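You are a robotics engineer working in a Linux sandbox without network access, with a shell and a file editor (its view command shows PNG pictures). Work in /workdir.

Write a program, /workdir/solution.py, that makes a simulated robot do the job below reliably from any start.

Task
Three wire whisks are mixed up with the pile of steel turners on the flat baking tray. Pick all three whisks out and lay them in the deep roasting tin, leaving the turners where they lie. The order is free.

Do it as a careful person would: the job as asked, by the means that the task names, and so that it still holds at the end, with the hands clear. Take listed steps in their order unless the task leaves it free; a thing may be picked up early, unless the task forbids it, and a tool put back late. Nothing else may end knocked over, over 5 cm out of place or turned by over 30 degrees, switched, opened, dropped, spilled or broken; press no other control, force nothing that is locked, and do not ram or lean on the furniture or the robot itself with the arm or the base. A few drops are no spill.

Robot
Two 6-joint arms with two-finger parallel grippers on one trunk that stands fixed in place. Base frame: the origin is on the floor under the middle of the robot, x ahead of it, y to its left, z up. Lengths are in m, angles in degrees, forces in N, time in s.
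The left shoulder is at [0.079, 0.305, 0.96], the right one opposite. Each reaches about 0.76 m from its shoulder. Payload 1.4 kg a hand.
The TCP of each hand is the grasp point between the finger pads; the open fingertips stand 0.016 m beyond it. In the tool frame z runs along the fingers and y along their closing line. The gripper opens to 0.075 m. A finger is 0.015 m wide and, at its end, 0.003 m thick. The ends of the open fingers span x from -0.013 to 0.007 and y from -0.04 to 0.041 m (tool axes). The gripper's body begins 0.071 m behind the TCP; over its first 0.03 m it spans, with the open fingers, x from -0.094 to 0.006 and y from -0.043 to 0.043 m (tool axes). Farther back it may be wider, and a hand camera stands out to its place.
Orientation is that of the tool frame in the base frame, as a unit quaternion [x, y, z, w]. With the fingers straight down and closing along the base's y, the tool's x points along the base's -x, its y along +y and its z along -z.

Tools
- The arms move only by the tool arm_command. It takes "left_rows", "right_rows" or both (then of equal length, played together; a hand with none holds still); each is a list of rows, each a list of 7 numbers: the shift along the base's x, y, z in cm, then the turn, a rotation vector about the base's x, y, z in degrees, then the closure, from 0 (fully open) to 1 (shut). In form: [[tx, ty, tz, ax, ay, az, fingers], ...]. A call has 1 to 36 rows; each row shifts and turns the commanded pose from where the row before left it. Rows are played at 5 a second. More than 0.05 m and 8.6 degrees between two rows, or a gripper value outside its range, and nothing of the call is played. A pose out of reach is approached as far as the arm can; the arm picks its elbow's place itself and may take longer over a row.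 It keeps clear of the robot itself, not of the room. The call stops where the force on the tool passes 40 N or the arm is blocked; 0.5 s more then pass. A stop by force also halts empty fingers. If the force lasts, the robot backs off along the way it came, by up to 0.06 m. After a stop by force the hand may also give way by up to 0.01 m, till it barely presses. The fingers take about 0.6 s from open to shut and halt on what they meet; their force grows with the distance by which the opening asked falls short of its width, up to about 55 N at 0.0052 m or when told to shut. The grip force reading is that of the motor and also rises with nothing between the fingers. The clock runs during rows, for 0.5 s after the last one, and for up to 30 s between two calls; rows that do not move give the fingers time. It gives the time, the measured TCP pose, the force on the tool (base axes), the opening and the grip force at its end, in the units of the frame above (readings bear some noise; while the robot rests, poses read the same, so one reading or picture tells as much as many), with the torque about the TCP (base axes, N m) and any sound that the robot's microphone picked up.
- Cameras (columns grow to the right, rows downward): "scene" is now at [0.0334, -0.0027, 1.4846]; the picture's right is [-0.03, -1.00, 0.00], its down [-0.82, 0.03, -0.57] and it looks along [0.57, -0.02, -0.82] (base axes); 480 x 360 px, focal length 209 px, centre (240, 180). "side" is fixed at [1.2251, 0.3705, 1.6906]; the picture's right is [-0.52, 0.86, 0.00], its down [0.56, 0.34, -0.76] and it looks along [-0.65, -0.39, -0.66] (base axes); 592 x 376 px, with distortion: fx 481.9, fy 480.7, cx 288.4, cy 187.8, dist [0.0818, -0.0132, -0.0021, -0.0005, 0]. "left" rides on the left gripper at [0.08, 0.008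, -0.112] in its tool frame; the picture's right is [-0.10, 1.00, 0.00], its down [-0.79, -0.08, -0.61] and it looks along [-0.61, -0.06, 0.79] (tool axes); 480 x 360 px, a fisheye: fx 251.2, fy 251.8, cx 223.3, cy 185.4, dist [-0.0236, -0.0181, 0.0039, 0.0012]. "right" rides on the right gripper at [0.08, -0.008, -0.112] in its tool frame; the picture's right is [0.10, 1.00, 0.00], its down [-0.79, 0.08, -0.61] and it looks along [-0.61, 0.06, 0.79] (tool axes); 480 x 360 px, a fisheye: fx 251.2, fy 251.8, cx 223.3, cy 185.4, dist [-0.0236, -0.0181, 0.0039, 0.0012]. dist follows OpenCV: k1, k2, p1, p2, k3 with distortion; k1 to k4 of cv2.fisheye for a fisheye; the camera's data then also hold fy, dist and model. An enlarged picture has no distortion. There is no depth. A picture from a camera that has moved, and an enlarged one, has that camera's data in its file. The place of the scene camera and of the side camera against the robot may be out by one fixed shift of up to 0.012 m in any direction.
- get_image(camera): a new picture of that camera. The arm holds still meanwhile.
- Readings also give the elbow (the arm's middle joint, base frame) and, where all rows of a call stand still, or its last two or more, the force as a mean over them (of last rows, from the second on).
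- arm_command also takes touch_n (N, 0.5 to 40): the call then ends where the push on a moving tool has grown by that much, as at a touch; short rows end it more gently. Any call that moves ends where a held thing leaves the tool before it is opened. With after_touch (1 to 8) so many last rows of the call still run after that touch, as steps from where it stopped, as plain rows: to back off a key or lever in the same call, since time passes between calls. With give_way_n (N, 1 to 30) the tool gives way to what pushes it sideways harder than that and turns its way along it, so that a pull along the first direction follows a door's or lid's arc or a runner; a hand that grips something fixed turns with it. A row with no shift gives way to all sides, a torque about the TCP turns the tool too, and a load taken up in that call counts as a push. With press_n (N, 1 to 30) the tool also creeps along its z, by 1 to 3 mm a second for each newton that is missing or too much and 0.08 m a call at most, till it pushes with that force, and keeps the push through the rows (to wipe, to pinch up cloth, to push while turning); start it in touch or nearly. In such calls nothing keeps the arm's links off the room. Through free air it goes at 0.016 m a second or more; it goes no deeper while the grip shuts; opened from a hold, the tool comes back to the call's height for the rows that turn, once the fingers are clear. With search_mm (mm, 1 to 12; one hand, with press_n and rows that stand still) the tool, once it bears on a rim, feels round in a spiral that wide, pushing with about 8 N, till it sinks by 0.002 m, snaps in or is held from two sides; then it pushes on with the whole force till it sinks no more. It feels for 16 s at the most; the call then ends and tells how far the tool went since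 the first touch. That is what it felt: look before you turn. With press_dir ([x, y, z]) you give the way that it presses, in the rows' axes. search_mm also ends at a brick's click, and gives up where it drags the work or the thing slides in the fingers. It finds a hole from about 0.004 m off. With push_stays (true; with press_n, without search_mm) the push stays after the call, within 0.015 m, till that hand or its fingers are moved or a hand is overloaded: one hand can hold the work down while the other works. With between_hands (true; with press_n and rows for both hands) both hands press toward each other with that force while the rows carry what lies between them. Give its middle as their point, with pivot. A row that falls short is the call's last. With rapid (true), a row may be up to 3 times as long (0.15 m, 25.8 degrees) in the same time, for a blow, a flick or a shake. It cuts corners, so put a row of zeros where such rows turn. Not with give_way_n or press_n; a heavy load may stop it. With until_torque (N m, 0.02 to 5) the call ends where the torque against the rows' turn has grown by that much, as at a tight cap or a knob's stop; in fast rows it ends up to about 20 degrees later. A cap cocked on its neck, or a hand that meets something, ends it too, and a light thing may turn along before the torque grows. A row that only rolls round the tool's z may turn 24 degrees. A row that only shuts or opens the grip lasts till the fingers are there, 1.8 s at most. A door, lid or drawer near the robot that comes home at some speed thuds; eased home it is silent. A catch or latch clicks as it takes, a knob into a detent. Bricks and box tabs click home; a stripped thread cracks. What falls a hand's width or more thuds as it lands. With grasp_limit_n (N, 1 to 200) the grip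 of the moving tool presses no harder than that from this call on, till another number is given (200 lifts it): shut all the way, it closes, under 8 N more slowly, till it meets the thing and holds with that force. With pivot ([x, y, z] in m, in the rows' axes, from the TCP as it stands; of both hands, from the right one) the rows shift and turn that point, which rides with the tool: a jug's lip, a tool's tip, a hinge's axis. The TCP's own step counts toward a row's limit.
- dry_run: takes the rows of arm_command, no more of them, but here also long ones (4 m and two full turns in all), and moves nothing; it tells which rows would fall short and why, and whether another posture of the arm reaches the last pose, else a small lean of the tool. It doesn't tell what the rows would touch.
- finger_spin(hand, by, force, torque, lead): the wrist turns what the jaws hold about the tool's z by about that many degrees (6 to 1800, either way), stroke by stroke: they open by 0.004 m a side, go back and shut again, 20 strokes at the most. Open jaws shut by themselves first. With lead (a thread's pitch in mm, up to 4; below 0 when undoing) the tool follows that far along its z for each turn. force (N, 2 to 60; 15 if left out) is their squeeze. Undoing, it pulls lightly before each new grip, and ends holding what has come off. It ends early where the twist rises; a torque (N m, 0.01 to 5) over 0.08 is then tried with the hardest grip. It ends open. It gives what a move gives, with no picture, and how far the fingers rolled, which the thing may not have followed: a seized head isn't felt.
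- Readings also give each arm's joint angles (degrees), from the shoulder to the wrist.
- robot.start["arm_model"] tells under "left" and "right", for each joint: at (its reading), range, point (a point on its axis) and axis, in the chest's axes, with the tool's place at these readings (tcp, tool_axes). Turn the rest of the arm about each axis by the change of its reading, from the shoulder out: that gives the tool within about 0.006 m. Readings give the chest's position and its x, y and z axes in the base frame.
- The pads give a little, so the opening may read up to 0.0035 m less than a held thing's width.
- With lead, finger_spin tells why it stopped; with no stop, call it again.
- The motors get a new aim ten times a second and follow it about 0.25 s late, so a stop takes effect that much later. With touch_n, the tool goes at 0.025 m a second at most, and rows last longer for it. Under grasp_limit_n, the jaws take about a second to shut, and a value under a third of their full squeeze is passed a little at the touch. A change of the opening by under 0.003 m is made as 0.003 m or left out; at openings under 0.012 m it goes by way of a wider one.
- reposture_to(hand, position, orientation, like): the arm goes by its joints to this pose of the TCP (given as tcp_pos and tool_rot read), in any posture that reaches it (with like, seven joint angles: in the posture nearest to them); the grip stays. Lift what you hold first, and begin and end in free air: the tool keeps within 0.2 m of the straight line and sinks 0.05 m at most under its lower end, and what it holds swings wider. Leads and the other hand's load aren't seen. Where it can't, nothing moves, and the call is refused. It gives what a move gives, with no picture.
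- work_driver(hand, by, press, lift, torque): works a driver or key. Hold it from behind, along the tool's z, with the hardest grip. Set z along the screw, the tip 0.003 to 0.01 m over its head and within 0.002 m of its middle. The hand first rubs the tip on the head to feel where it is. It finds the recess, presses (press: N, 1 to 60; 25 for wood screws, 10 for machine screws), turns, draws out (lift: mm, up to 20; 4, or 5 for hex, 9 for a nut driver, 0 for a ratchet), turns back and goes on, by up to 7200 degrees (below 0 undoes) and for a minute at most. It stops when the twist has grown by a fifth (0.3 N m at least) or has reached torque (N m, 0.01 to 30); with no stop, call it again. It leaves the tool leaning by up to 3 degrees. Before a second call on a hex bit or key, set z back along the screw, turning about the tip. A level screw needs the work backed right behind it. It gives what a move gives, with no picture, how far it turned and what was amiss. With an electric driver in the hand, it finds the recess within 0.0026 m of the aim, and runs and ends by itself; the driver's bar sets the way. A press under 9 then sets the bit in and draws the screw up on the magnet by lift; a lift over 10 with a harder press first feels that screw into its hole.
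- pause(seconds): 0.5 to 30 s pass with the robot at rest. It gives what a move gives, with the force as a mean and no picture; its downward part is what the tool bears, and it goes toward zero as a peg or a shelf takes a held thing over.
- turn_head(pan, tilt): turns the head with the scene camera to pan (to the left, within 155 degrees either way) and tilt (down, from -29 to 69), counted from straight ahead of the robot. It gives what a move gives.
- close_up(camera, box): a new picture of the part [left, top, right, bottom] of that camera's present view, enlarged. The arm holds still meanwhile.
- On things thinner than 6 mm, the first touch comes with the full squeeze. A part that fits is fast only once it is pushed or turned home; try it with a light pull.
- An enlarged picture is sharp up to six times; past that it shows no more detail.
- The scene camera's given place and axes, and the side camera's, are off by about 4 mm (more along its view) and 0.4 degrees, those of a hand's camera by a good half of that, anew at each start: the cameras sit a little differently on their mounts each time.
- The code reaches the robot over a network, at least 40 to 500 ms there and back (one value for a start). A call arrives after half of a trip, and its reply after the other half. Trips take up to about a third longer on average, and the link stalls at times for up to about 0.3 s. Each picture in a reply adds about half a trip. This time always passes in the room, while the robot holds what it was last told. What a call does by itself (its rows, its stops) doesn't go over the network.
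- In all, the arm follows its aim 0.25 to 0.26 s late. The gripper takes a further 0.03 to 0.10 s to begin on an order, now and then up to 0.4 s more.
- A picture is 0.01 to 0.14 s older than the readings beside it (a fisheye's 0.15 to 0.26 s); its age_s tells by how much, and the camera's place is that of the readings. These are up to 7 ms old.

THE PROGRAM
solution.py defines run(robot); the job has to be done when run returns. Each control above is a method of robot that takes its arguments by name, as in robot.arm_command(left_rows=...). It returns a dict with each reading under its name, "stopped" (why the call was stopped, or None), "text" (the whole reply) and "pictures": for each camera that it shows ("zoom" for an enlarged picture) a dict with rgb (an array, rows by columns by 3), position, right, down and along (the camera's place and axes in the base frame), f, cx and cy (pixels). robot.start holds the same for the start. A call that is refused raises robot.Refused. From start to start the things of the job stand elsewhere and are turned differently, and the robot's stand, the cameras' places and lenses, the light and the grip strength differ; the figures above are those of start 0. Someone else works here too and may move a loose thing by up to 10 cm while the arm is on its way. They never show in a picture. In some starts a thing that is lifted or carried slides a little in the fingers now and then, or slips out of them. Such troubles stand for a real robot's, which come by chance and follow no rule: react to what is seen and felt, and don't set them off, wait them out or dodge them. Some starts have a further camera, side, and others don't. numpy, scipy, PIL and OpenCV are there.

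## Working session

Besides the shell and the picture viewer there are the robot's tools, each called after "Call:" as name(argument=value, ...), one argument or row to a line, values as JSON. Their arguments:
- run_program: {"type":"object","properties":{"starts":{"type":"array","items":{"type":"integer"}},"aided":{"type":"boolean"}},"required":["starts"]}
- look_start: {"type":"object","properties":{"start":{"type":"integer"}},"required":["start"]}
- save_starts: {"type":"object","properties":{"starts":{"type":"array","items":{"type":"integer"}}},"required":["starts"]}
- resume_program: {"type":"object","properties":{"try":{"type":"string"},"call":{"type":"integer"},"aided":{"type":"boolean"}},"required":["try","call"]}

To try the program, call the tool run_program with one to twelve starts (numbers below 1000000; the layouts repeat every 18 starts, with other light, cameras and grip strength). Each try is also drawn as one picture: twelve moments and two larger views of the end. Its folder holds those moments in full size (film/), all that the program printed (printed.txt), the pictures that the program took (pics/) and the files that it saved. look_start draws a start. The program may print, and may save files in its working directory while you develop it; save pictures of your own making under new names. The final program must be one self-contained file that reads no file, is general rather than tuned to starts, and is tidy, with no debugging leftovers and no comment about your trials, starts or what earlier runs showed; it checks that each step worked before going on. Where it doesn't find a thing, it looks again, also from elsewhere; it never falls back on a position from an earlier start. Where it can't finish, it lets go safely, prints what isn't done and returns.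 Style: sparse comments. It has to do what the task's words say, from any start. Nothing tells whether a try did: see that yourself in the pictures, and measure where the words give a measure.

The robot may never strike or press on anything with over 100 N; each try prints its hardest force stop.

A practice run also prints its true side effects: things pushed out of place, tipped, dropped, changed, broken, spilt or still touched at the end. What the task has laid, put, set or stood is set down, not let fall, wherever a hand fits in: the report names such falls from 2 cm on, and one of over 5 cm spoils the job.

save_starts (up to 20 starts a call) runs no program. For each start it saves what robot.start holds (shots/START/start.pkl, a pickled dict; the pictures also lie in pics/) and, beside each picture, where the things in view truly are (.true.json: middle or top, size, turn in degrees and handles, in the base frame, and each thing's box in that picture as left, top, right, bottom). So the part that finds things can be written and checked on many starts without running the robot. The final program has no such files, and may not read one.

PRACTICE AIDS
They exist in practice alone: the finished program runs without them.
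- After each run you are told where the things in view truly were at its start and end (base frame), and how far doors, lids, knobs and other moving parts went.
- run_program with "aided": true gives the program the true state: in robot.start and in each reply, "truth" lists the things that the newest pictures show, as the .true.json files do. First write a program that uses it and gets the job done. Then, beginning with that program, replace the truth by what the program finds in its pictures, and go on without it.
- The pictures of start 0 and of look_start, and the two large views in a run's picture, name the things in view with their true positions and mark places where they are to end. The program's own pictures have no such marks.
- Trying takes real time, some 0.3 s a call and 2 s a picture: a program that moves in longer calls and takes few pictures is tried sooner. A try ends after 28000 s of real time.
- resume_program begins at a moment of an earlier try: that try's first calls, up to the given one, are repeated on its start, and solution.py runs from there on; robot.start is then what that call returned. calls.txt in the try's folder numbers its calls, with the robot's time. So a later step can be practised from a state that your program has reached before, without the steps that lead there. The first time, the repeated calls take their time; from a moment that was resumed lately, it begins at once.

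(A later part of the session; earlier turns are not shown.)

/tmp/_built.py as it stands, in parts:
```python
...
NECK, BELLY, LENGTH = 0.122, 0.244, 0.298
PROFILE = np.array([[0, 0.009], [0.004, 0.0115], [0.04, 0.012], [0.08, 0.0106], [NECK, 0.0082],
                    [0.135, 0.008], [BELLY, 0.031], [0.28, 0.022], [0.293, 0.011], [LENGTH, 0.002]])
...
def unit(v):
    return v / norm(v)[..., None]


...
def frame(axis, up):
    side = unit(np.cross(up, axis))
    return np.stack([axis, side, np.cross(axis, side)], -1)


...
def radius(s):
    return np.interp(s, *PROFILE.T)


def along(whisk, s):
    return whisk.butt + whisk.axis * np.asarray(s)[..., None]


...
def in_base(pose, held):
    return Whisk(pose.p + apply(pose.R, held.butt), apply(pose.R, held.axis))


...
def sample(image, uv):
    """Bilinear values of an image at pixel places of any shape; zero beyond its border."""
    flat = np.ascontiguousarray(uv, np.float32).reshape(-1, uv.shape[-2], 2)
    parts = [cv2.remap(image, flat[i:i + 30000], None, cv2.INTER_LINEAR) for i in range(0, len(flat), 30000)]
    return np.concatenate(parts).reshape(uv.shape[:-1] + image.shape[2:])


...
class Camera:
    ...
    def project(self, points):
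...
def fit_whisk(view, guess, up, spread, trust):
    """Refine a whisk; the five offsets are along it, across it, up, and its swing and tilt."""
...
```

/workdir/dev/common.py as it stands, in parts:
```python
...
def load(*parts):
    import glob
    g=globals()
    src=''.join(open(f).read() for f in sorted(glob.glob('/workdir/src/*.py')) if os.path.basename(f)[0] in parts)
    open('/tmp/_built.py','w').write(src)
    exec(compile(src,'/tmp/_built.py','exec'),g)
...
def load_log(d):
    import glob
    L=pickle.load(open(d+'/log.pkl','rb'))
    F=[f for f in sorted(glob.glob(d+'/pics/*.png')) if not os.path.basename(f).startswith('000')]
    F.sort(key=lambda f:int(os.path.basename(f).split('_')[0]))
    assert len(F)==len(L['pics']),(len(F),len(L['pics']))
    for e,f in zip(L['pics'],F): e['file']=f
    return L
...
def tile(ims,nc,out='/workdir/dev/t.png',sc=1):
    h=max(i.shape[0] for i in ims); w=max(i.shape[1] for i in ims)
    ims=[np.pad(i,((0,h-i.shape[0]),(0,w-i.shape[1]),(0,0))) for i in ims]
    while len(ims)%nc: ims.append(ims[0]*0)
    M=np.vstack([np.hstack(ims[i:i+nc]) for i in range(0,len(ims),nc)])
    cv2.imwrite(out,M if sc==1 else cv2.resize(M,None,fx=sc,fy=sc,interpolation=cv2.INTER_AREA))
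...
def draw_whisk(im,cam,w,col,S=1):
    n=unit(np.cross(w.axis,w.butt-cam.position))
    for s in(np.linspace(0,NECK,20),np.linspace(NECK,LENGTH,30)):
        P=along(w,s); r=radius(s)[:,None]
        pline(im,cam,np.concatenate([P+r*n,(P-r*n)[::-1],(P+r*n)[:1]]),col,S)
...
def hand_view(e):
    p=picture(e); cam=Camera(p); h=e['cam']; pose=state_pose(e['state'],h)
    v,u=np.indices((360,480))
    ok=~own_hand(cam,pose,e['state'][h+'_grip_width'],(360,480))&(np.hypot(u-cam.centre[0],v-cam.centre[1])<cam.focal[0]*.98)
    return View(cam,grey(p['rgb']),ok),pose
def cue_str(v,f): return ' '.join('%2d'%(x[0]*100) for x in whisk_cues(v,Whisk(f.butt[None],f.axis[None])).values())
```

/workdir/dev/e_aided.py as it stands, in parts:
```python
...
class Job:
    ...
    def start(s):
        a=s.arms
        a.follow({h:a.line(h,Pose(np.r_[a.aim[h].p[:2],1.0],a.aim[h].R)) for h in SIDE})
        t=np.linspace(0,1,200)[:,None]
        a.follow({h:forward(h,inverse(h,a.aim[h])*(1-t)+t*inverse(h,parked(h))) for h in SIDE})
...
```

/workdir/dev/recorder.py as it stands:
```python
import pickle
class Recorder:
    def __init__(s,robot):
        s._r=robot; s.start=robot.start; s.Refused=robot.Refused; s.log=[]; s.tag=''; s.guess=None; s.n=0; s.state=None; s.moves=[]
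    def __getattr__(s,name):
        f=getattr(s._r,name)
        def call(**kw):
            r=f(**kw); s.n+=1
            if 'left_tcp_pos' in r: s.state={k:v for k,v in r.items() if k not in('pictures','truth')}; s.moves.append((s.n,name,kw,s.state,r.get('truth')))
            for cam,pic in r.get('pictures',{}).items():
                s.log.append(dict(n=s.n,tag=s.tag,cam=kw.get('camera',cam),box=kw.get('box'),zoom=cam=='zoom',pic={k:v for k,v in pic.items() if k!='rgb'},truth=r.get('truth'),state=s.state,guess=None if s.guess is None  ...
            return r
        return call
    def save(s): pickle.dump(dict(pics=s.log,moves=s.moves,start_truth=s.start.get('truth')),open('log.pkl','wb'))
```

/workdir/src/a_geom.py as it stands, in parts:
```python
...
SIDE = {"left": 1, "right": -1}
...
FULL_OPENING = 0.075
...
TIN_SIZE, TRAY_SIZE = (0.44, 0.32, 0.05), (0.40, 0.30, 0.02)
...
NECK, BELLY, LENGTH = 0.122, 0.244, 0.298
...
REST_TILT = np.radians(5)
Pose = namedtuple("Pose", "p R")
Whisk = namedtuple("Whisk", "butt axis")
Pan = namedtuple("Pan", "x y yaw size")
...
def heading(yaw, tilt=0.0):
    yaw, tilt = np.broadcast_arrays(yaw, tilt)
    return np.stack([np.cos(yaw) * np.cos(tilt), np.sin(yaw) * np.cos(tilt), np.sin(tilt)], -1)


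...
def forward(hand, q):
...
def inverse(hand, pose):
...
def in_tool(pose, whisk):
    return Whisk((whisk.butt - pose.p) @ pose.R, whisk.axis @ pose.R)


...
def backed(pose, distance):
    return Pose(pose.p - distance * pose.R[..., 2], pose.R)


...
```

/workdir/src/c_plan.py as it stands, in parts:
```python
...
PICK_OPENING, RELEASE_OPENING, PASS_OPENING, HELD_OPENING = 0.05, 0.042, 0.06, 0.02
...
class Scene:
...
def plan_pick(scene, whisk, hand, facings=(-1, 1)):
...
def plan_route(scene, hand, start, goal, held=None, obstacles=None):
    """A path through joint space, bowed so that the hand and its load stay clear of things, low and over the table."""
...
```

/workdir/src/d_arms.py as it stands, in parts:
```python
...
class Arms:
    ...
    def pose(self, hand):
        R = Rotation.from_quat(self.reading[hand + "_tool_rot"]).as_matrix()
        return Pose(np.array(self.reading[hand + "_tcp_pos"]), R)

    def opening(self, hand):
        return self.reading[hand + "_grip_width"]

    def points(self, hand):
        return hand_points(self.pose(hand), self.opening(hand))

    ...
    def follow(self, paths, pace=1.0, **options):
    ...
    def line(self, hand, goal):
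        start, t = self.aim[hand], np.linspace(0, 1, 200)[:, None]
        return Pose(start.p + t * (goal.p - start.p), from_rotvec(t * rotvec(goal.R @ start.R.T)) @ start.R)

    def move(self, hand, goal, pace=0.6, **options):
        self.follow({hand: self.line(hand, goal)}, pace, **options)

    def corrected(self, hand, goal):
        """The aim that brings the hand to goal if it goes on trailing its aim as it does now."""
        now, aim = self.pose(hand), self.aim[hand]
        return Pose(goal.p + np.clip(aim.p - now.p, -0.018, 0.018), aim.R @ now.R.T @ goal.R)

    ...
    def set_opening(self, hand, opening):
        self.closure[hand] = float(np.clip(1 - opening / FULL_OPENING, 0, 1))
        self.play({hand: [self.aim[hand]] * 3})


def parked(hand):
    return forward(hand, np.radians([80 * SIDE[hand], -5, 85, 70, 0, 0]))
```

View /workdir/dev/t.png

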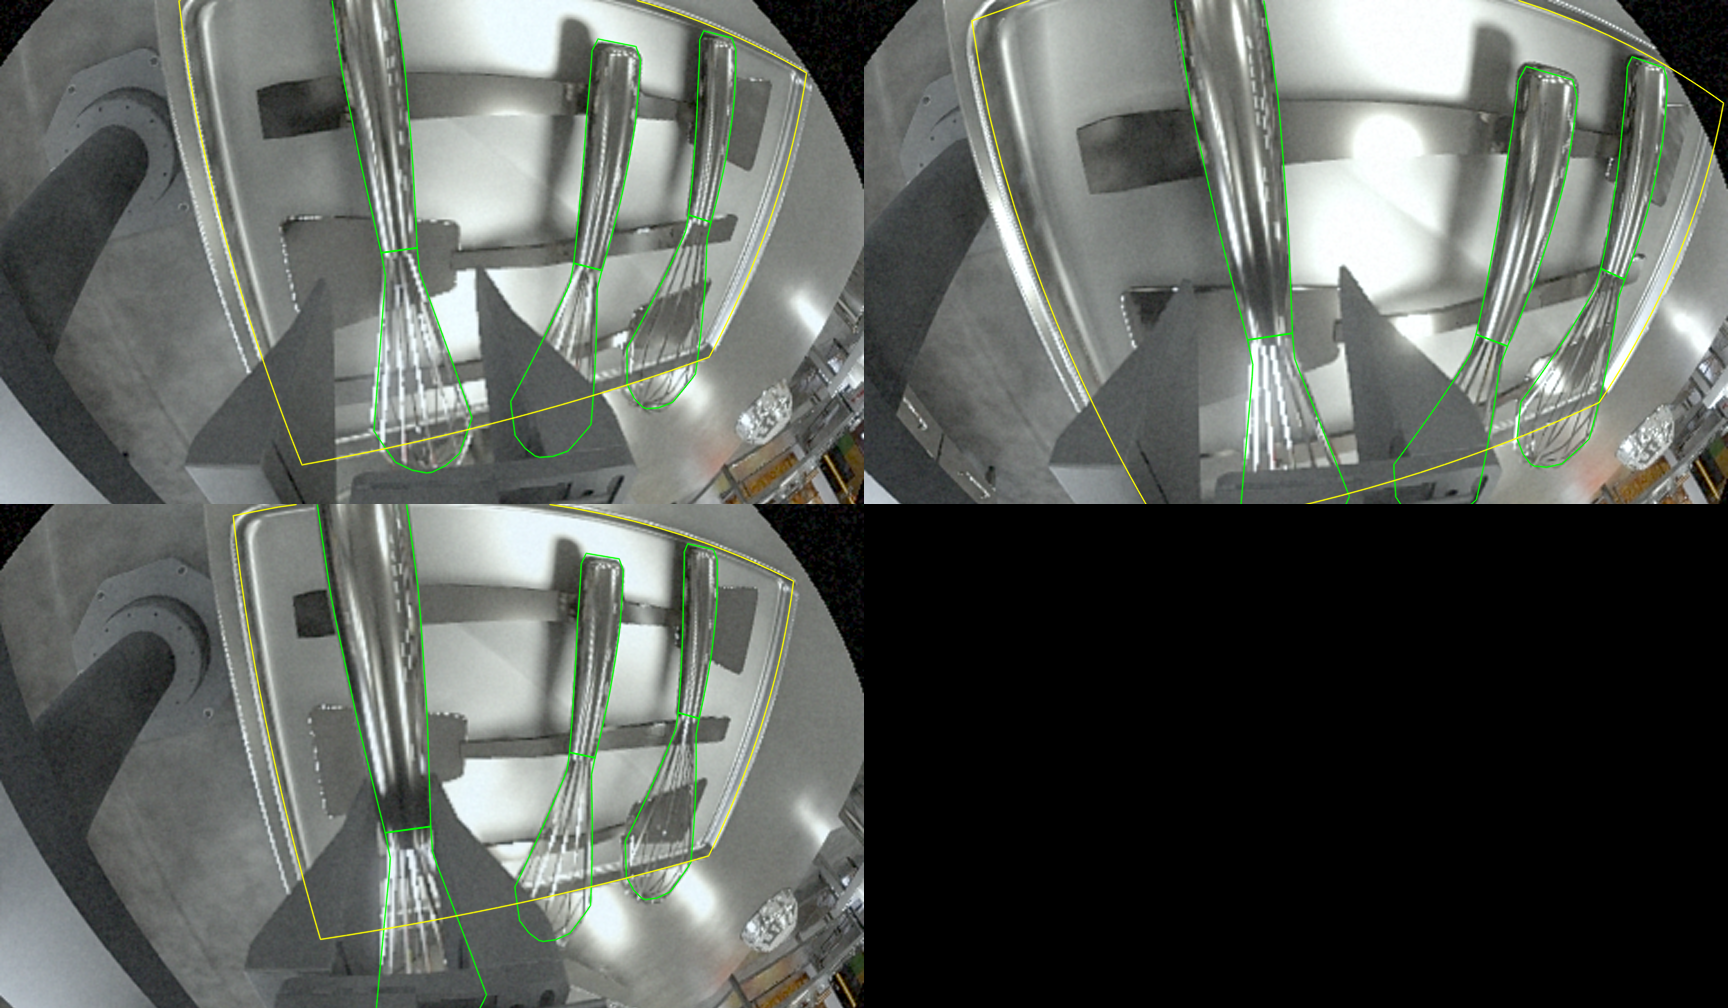

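```bash
cd /workdir && cat > dev/e_cal.py <<'E'
def run(robot):
    rec=Recorder(robot); a=Arms(rec)
    a.follow({h:a.line(h,Pose(np.r_[a.aim[h].p[:2],1.0],a.aim[h].R)) for h in SIDE})
    t=np.linspace(0,1,200)[:,None]
    a.follow({h:forward(h,inverse(h,a.aim[h])*(1-t)+t*inverse(h,parked(h))) for h in SIDE})
    T=robot.start['truth']+rec.get_image(camera='scene')['truth']
    tin=[t for t in T if t['name']=='sheet'][-1]; tray=[t for t in T if t['name']=='baking tray'][-1]
    W=[t for t in rec.log[-1]['truth'] if t['name']=='whisk']
    W=[Whisk(np.array(t['centre'])-heading(np.radians(-abs(t['yaw'])),REST_TILT)*LENGTH/2,heading(np.radians(-abs(t['yaw'])),REST_TILT)) for t in W]
    sc=Scene(Pan(*tin['top'][:2],np.radians(tin['yaw']),TIN_SIZE),Pan(*tray['centre'][:2],0,TRAY_SIZE),W)
    w=min(W,key=lambda w:w.butt[0]); pick=plan_pick(sc,w,'left'); h='left'
    a.closure[h]=1-PICK_OPENING/FULL_OPENING
    for k,(back,shift) in enumerate(((.12,.03),(.08,.03),(.05,.02),(.025,.01),(0,0))):
        goal=Pose(backed(pick.pose,back).p-shift*w.axis,pick.pose.R)
        if k==0:
            a.follow({h:plan_route(sc,h,a.aim[h],goal)})
        else: a.move(h,a.corrected(h,goal),.4)
        rec.tag=f'back{back}'; rec.guess=in_tool(a.pose(h),w); rec.get_image(camera=h)
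    a.set_opening(h,0); print(a.opening(h)); rec.tag='shut'; rec.get_image(camera=h)
    whole=rec.get_image(camera='scene')['pictures']['scene']
    a.set_opening(h,PICK_OPENING)
    z0=a.pose(h).p[2]
    for k in range(8):
        a.move(h,Pose(a.aim[h].p-.004*Z,a.aim[h].R),.3)
        print('aim %.4f z %.4f tips %.4f'%(a.aim[h].p[2],a.pose(h).p[2],a.points(h)[:4,2].min()),a.reading[h+'_wrist_force'])
    rec.tag='touch'; rec.guess=in_tool(a.pose(h),w); rec.get_image(camera=h)
    a.move(h,backed(pick.pose,.08))
    rec.save()
E
cat > dev/build.sh <<'E'
#!/bin/bash
cd /workdir && cat src/a_geom.py src/b*.py src/c_plan.py src/d_arms.py "$@" > solution.py
E
chmod +x dev/build.sh; dev/build.sh dev/recorder.py dev/e_cal.py; python3 -c "import solution"
```

```text
(no output)
```

Call:
run_program(
  starts=[1,0,3,4],
  aided=true,
)

```text
start 1: the program ran to its end; ended at 44 s after 27 calls; force stops 0; side effects: none; picture: runs/007_start1/film.png
truly, at the start (base frame, m): whisk middle [0.641, 0.101, 0.895], turned -87.0 degrees; sheet top [0.542, -0.331, 0.864], turned -45.0 degrees; whisk middle [0.549, 0.093, 0.9], turned -90.0 degrees; whisk middle [0.444, 0.102, 0.896], turned -86.0 degrees; roasting tin middle [0.542, -0.331, 0.885], turned -45.0 degrees; turner middle [0.555, 0.192, 0.87], turned 0.0 degrees; turner middle [0.555, 0.102, 0.87], turned -180.0 degrees; baking tray middle [0.565, 0.103, 0.87], turned 0.0 degrees; turner middle [0.555, 0.012, 0.87], turned 0.0 degrees
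truly, at the end (base frame, m): whisk middle [0.641, 0.101, 0.895], turned -87.0 degrees; sheet top [0.542, -0.331, 0.864], turned -45.0 degrees; whisk middle [0.546, 0.079, 0.9], turned -90.0 degrees; whisk middle [0.444, 0.102, 0.896], turned -86.0 degrees; turner middle [0.555, 0.102, 0.87], turned 180.0 degrees; baking tray middle [0.565, 0.103, 0.87], turned 0.0 degrees; turner middle [0.555, 0.192, 0.87], turned 0.0 degrees; turner middle [0.555, 0.012, 0.87], turned 0.0 degrees
0.0189
aim 0.8815 z 0.8872 tips 0.8660 [0.1, -0.8, 2.0]
aim 0.8775 z 0.8834 tips 0.8623 [0.6, 0.9, 3.2]
aim 0.8735 z 0.8832 tips 0.8620 [2.7, -1.3, 6.0]
aim 0.8695 z 0.8830 tips 0.8618 [2.2, -1.7, 8.2]
aim 0.8655 z 0.8832 tips 0.8619 [3.0, -1.9, 9.4]
aim 0.8615 z 0.8832 tips 0.8617 [2.5, -1.6, 12.2]
aim 0.8575 z 0.8832 tips 0.8614 [-0.2, -2.1, 12.1]
aim 0.8535 z 0.8831 tips 0.8613 [1.0, -1.0, 13.9]

start 0: the program ran to its end; ended at 34 s after 27 calls; force stops 0; side effects: none; picture: runs/007_start0/film.png
truly, at the start (base frame, m): whisk middle [0.591, 0.277, 0.895], turned -87.0 degrees; sheet top [0.632, -0.172, 0.864], turned -148.0 degrees; whisk middle [0.499, 0.27, 0.9], turned -90.0 degrees; whisk middle [0.394, 0.278, 0.896], turned -86.0 degrees; turner middle [0.505, 0.278, 0.87], turned -180.0 degrees; turner middle [0.505, 0.368, 0.87], turned 0.0 degrees; baking tray middle [0.515, 0.279, 0.87], turned 0.0 degrees; turner middle [0.505, 0.188, 0.87], turned 0.0 degrees; roasting tin middle [0.632, -0.172, 0.885], turned -148.0 degrees
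truly, at the end (base frame, m): whisk middle [0.591, 0.277, 0.895], turned -87.0 degrees; sheet top [0.632, -0.172, 0.864], turned -148.0 degrees; whisk middle [0.495, 0.255, 0.9], turned -90.0 degrees; whisk middle [0.393, 0.278, 0.896], turned -85.0 degrees; turner middle [0.505, 0.278, 0.87], turned 180.0 degrees; baking tray middle [0.515, 0.279, 0.87], turned 0.0 degrees; turner middle [0.505, 0.368, 0.87], turned 0.0 degrees; turner middle [0.505, 0.188, 0.87], turned 0.0 degrees
0.0195
aim 0.8832 z 0.8870 tips 0.8681 [-0.7, -1.1, 1.1]
aim 0.8792 z 0.8830 tips 0.8641 [-1.8, 0.7, 0.6]
aim 0.8752 z 0.8820 tips 0.8630 [0.8, 1.1, 4.5]
aim 0.8712 z 0.8817 tips 0.8628 [1.2, -0.4, 7.2]
aim 0.8672 z 0.8814 tips 0.8625 [1.1, -0.5, 10.1]
aim 0.8632 z 0.8812 tips 0.8622 [1.8, -0.9, 11.6]
aim 0.8592 z 0.8809 tips 0.8620 [1.8, -0.4, 14.4]
aim 0.8552 z 0.8805 tips 0.8615 [2.3, -1.6, 16.5]

start 3: the program ran to its end; ended at 34 s after 27 calls; force stops 0; side effects: none; picture: runs/007_start3/film.png
truly, at the start (base frame, m): whisk middle [0.64, 0.098, 0.895], turned -87.0 degrees; sheet top [0.539, -0.267, 0.864], turned -168.0 degrees; whisk middle [0.55, 0.09, 0.9], turned -90.0 degrees; whisk middle [0.444, 0.099, 0.896], turned -86.0 degrees; roasting tin middle [0.539, -0.267, 0.885], turned -168.0 degrees; turner middle [0.555, 0.189, 0.87], turned 0.0 degrees; turner middle [0.555, 0.099, 0.87], turned -180.0 degrees; baking tray middle [0.565, 0.1, 0.87], turned 0.0 degrees; turner middle [0.555, 0.009, 0.87], turned 0.0 degrees
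truly, at the end (base frame, m): whisk middle [0.641, 0.098, 0.895], turned -87.0 degrees; sheet top [0.539, -0.267, 0.864], turned -168.0 degrees; whisk middle [0.547, 0.076, 0.9], turned -90.0 degrees; whisk middle [0.443, 0.099, 0.896], turned -85.0 degrees; turner middle [0.555, 0.099, 0.87], turned 180.0 degrees; baking tray middle [0.565, 0.1, 0.87], turned 0.0 degrees; turner middle [0.555, 0.189, 0.87], turned 0.0 degrees; turner middle [0.555, 0.009, 0.87], turned 0.0 degrees
0.0194
aim 0.8819 z 0.8868 tips 0.8656 [0.6, 0.1, 1.0]
aim 0.8779 z 0.8852 tips 0.8640 [3.0, -2.1, 4.3]
aim 0.8739 z 0.8849 tips 0.8637 [0.9, -0.8, 7.0]
aim 0.8699 z 0.8849 tips 0.8636 [5.8, -3.9, 8.3]
aim 0.8659 z 0.8846 tips 0.8633 [3.6, -1.9, 9.5]
aim 0.8619 z 0.8844 tips 0.8630 [3.2, -2.5, 12.2]
aim 0.8579 z 0.8842 tips 0.8627 [2.0, -1.2, 12.6]
aim 0.8539 z 0.8841 tips 0.8625 [1.9, -2.6, 14.7]

start 4: the program ran to its end; ended at 37 s after 27 calls; force stops 0; side effects: none; picture: runs/007_start4/film.png
truly, at the start (base frame, m): whisk middle [0.591, 0.225, 0.895], turned -87.0 degrees; sheet top [0.691, -0.137, 0.864], turned -7.0 degrees; whisk middle [0.499, 0.218, 0.9], turned -90.0 degrees; whisk middle [0.393, 0.226, 0.896], turned -85.0 degrees; turner middle [0.505, 0.226, 0.87], turned -180.0 degrees; turner middle [0.505, 0.316, 0.87], turned 0.0 degrees; baking tray middle [0.515, 0.227, 0.87], turned 0.0 degrees; roasting tin middle [0.691, -0.137, 0.885], turned -7.0 degrees; turner middle [0.505, 0.136, 0.87], turned 0.0 degrees
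truly, at the end (base frame, m): whisk middle [0.591, 0.225, 0.895], turned -87.0 degrees; sheet top [0.691, -0.137, 0.864], turned -7.0 degrees; whisk middle [0.496, 0.203, 0.9], turned -90.0 degrees; whisk middle [0.393, 0.226, 0.896], turned -87.0 degrees; turner middle [0.505, 0.226, 0.87], turned 180.0 degrees; baking tray middle [0.515, 0.227, 0.87], turned 0.0 degrees; turner middle [0.505, 0.316, 0.87], turned 0.0 degrees; turner middle [0.505, 0.136, 0.87], turned 0.0 degrees
0.0192
aim 0.8827 z 0.8865 tips 0.8677 [-4.3, 1.4, 1.1]
aim 0.8787 z 0.8831 tips 0.8642 [0.6, 0.5, 1.8]
aim 0.8747 z 0.8806 tips 0.8617 [2.2, -0.4, 4.6]
aim 0.8707 z 0.8803 tips 0.8614 [1.6, -0.4, 5.9]
aim 0.8667 z 0.8804 tips 0.8615 [2.1, -1.8, 9.6]
aim 0.8627 z 0.8804 tips 0.8613 [1.9, -1.7, 11.2]
aim 0.8587 z 0.8801 tips 0.8609 [1.7, -1.2, 13.9]
aim 0.8547 z 0.8799 tips 0.8607 [1.7, -2.0, 15.6]
```

```bash
cd /workdir && cat > dev/t2.py <<'E'
exec(open('/workdir/dev/common.py').read()); load('a','b','c')
import copy
P0=PROFILE.copy(); N0,B0,L0=NECK,BELLY,LENGTH
ims=[]
for st in (1,0,3,4):
    L=load_log(f'runs/007_start{st}')
    E=[e for e in L['pics'] if e['tag'].startswith('back')]
    V=[hand_view(e) for e in E]
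    g=in_base(V[0][1],Whisk(*E[0]['guess']))
    # independent fits
    for (v,pose),e in zip(V,E):
        f,sc=fit_whisk(v,g,Z,[.012,.012,.008,.06,.05],[.05,.05,.03,.3,.2]); A=frame(g.axis,Z)
        print(st,e['tag'],'%.2f'%sc,((along(f,.1)-along(g,.1))@A*1000).round(1),np.degrees(f.axis@A)[1:].round(1),cue_str(v,f))
        S=1
        im=cv2.resize((255*(cv2.imread(e['file'])/255)**.7).astype(np.uint8),None,fx=1.3,fy=1.3,interpolation=cv2.INTER_CUBIC); draw_whisk(im,v.camera,f,(0,255,0),1.3); ims.append(im[:370,100:480])
tile(ims,5)
E
python3 dev/t2.py
```

```text
1 back0.12 1.54 [ -4.2   0.3 -50.9] [ 0.3 -2.3] 81 54 12 59 51  6  0  0 49 13
1 back0.08 1.62 [ -0.1   1.1 -44.1] [ 0.8 -5.3] 84 54 12 67 53  8  0  0 41 13
1 back0.05 1.67 [ -2.4   1.6 -35.4] [ 0.4 -2.3] 80 53 13 67 52  8 29  0 52 15
1 back0.025 1.56 [ -3.9  -0.  -18.9] [ 1.3 -7.5] 75 41  8 67 47  7 39 10 43 20
1 back0 1.41 [-14.7   0.4  -8.5] [ 1.6 -3.3] 66 41  9 56 48 10 40 10 30 19
0 back0.12 1.52 [2.4 6.8 2.2] [-1.8  2.7] 76 46 13 53 52 12 38  0 72 26
0 back0.08 1.77 [ 15.5   7.6 -27. ] [-3.3  3.8] 85 62 19 66 57 11 39  0 55 15
0 back0.05 1.77 [ 16.5   6.4 -29.3] [-1.9 -1.8] 85 60 20 67 62 11 40  0 45 18
0 back0.025 1.75 [ 14.7   5.1 -24.8] [-1.4 -5.1] 83 59 19 67 60 12 40  0 49 19
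0 back0 1.54 [ 7.4  1.6 -9.6] [-1.6 -2.7] 73 47 11 57 51 12 40 10 52 29
3 back0.12 1.62 [ 13.1   9.5 -43. ] [-1.9 -0.5] 80 62 19 64 55 10  2  0 52 15
3 back0.08 1.73 [ 13.9   6.7 -32.8] [-1.8 -0.7] 82 61 23 71 62  8 18  0 49 15
3 back0.05 1.66 [ 14.9   5.9 -31.1] [-1.3 -3.5] 82 59 24 64 55  8 40  0 41 17
3 back0.025 1.59 [ 4.3  1.8 -5.8] [-0.7 -2.4] 73 50 13 61 46 11 40  5 71 31
3 back0 1.40 [ 8.   2.7 -8.8] [-0.3 -3.9] 65 44 14 53 46 12 40 10 57 39
4 back0.12 1.54 [  8.6   5.5 -27.5] [1.9 6.1] 82 56 16 55 45 13 19  0 51 28
4 back0.08 1.70 [  9.5   4.8 -26.4] [1.3 2.2] 83 55 16 67 55 12 33  0 46 20
4 back0.05 1.65 [-3.1  2.5 -6.9] [ 2.4 -0.8] 75 46 11 64 54 12 40  0 68 42
4 back0.025 1.65 [  3.3   4.1 -27.2] [ 2.6 -6.4] 79 54 17 65 57  9 40  4 42 18
4 back0 1.52 [  4.2   3.6 -28.6] [ 2.4 -8.6] 67 48 20 67 58 12 40 10 29 23
```

View /workdir/dev/t.png

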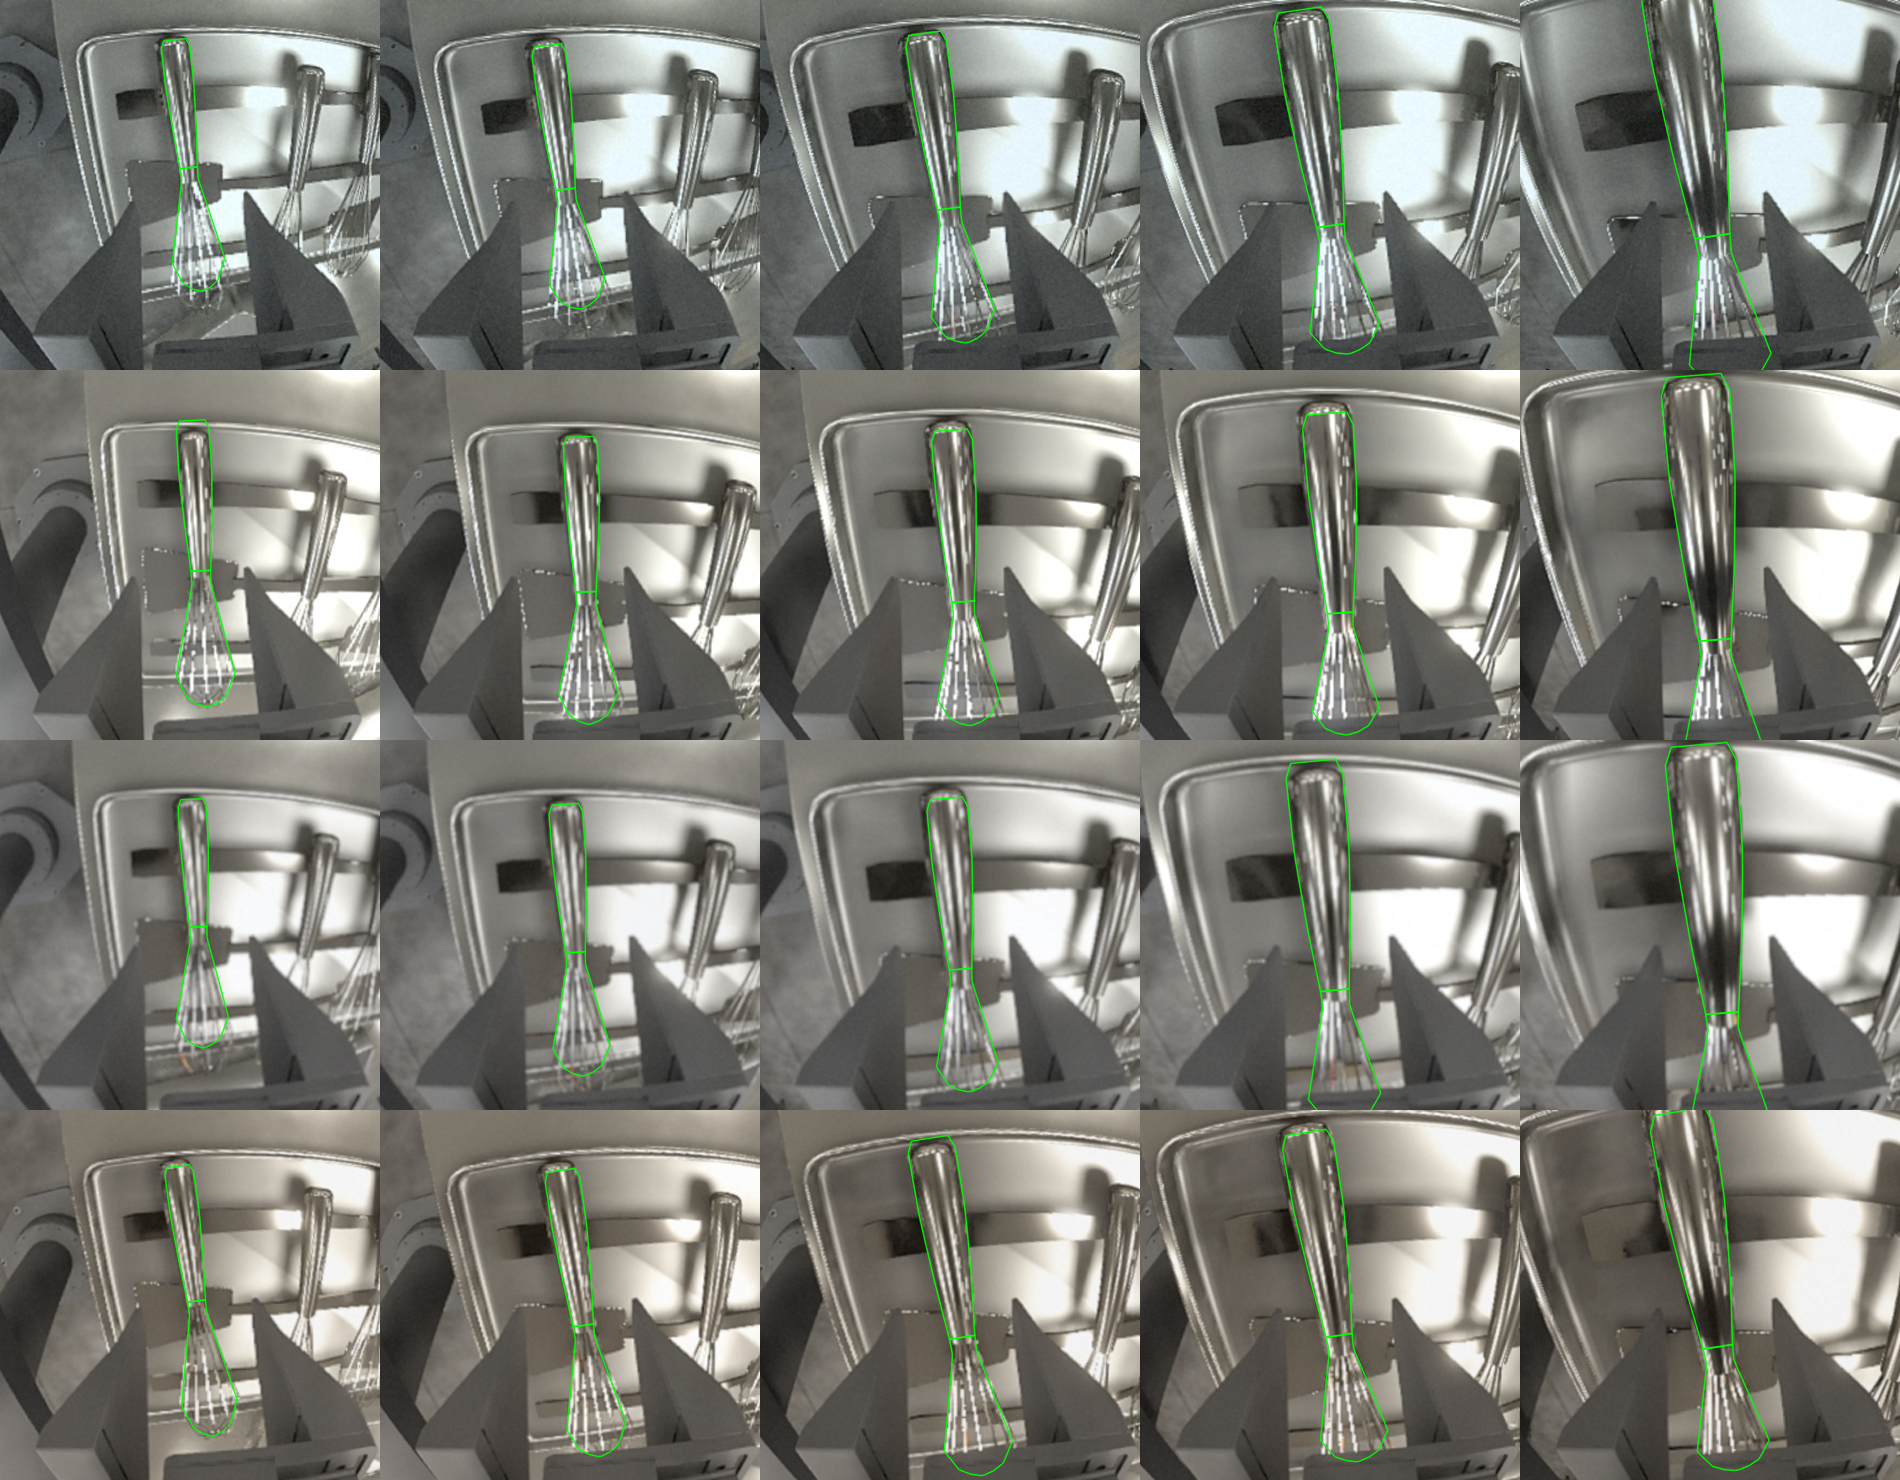

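```bash
cd /workdir && cat > dev/t2.py <<'E'
exec(open('/workdir/dev/common.py').read()); load('a','b','c')
ims=[]
S,Kk=np.meshgrid(np.arange(-.02,.32,.0002),np.arange(-.035,.035,.0002))
for st,k in ((1,1),(0,1),(4,1),(0,3)):
    L=load_log(f'runs/007_start{st}')
    e=[e for e in L['pics'] if e['tag'].startswith('back')][k]
    v,pose=hand_view(e); g=in_base(pose,Whisk(*e['guess']))
    f,sc=fit_whisk(v,g,Z,[.012,.012,.0001,.06,.001],[.05,.05,.0001,.3,.001]); A=frame(g.axis,Z)
    print(st,e['tag'],'%.2f'%sc,((along(f,.1)-along(g,.1))@A*1000).round(1),np.degrees(f.axis@A)[1:].round(1),cue_str(v,f),g)
    n=unit(np.cross(f.axis,f.butt-v.camera.position))
    im=(sample(v.values,v.camera.project(along(f,S)+Kk[...,None]*n))-60).clip(0,255).astype(np.uint8); im=cv2.cvtColor(im,8)
    s=np.linspace(0,LENGTH,300)
    for sg in(-1,1): cv2.polylines(im,[np.c_[(s+.02)/.0002,(sg*radius(s)+.035)/.0002].round().astype(np.int32)],False,(0,255,0),1)
    for x in np.arange(0,.31,.01): cv2.line(im,(int((x+.02)/.0002),0),(int((x+.02)/.0002),20 if round(x*100)%5==0 else 8),(0,255,255))
    ims.append(im)
tile(ims,1)
E
python3 dev/t2.py
```

```text
1 back0.08 1.31 [-19.2  -4.8  -0. ] [ 1.1 -0. ] 69 35  9 54 44  8 28  5 14 26 Whisk(butt=array([0.43364584, 0.25007143, 0.88301379]), axis=array([ 0.06949103, -0.99376802,  0.08715574]))
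0 back0.08 1.67 [ 4.2  4.2 -0. ] [-2.3 -0. ] 81 44 13 66 59 14 40  0 72 38 Whisk(butt=array([0.38364584, 0.42607143, 0.88301379]), axis=array([ 0.06949103, -0.99376802,  0.08715574]))
4 back0.08 1.55 [-6.3  4.7 -0. ] [1.1 0. ] 71 41 15 64 55 10 40  0 73 29 Whisk(butt=array([0.38006321, 0.37386818, 0.88301379]), axis=array([ 0.08682409, -0.99240388,  0.08715574]))
0 back0.025 1.57 [-2.4  2.9 -0. ] [-1.6 -0. ] 73 47 11 63 57 12 40 10 23 25 Whisk(butt=array([0.38364584, 0.42607143, 0.88301379]), axis=array([ 0.06949103, -0.99376802,  0.08715574]))
```

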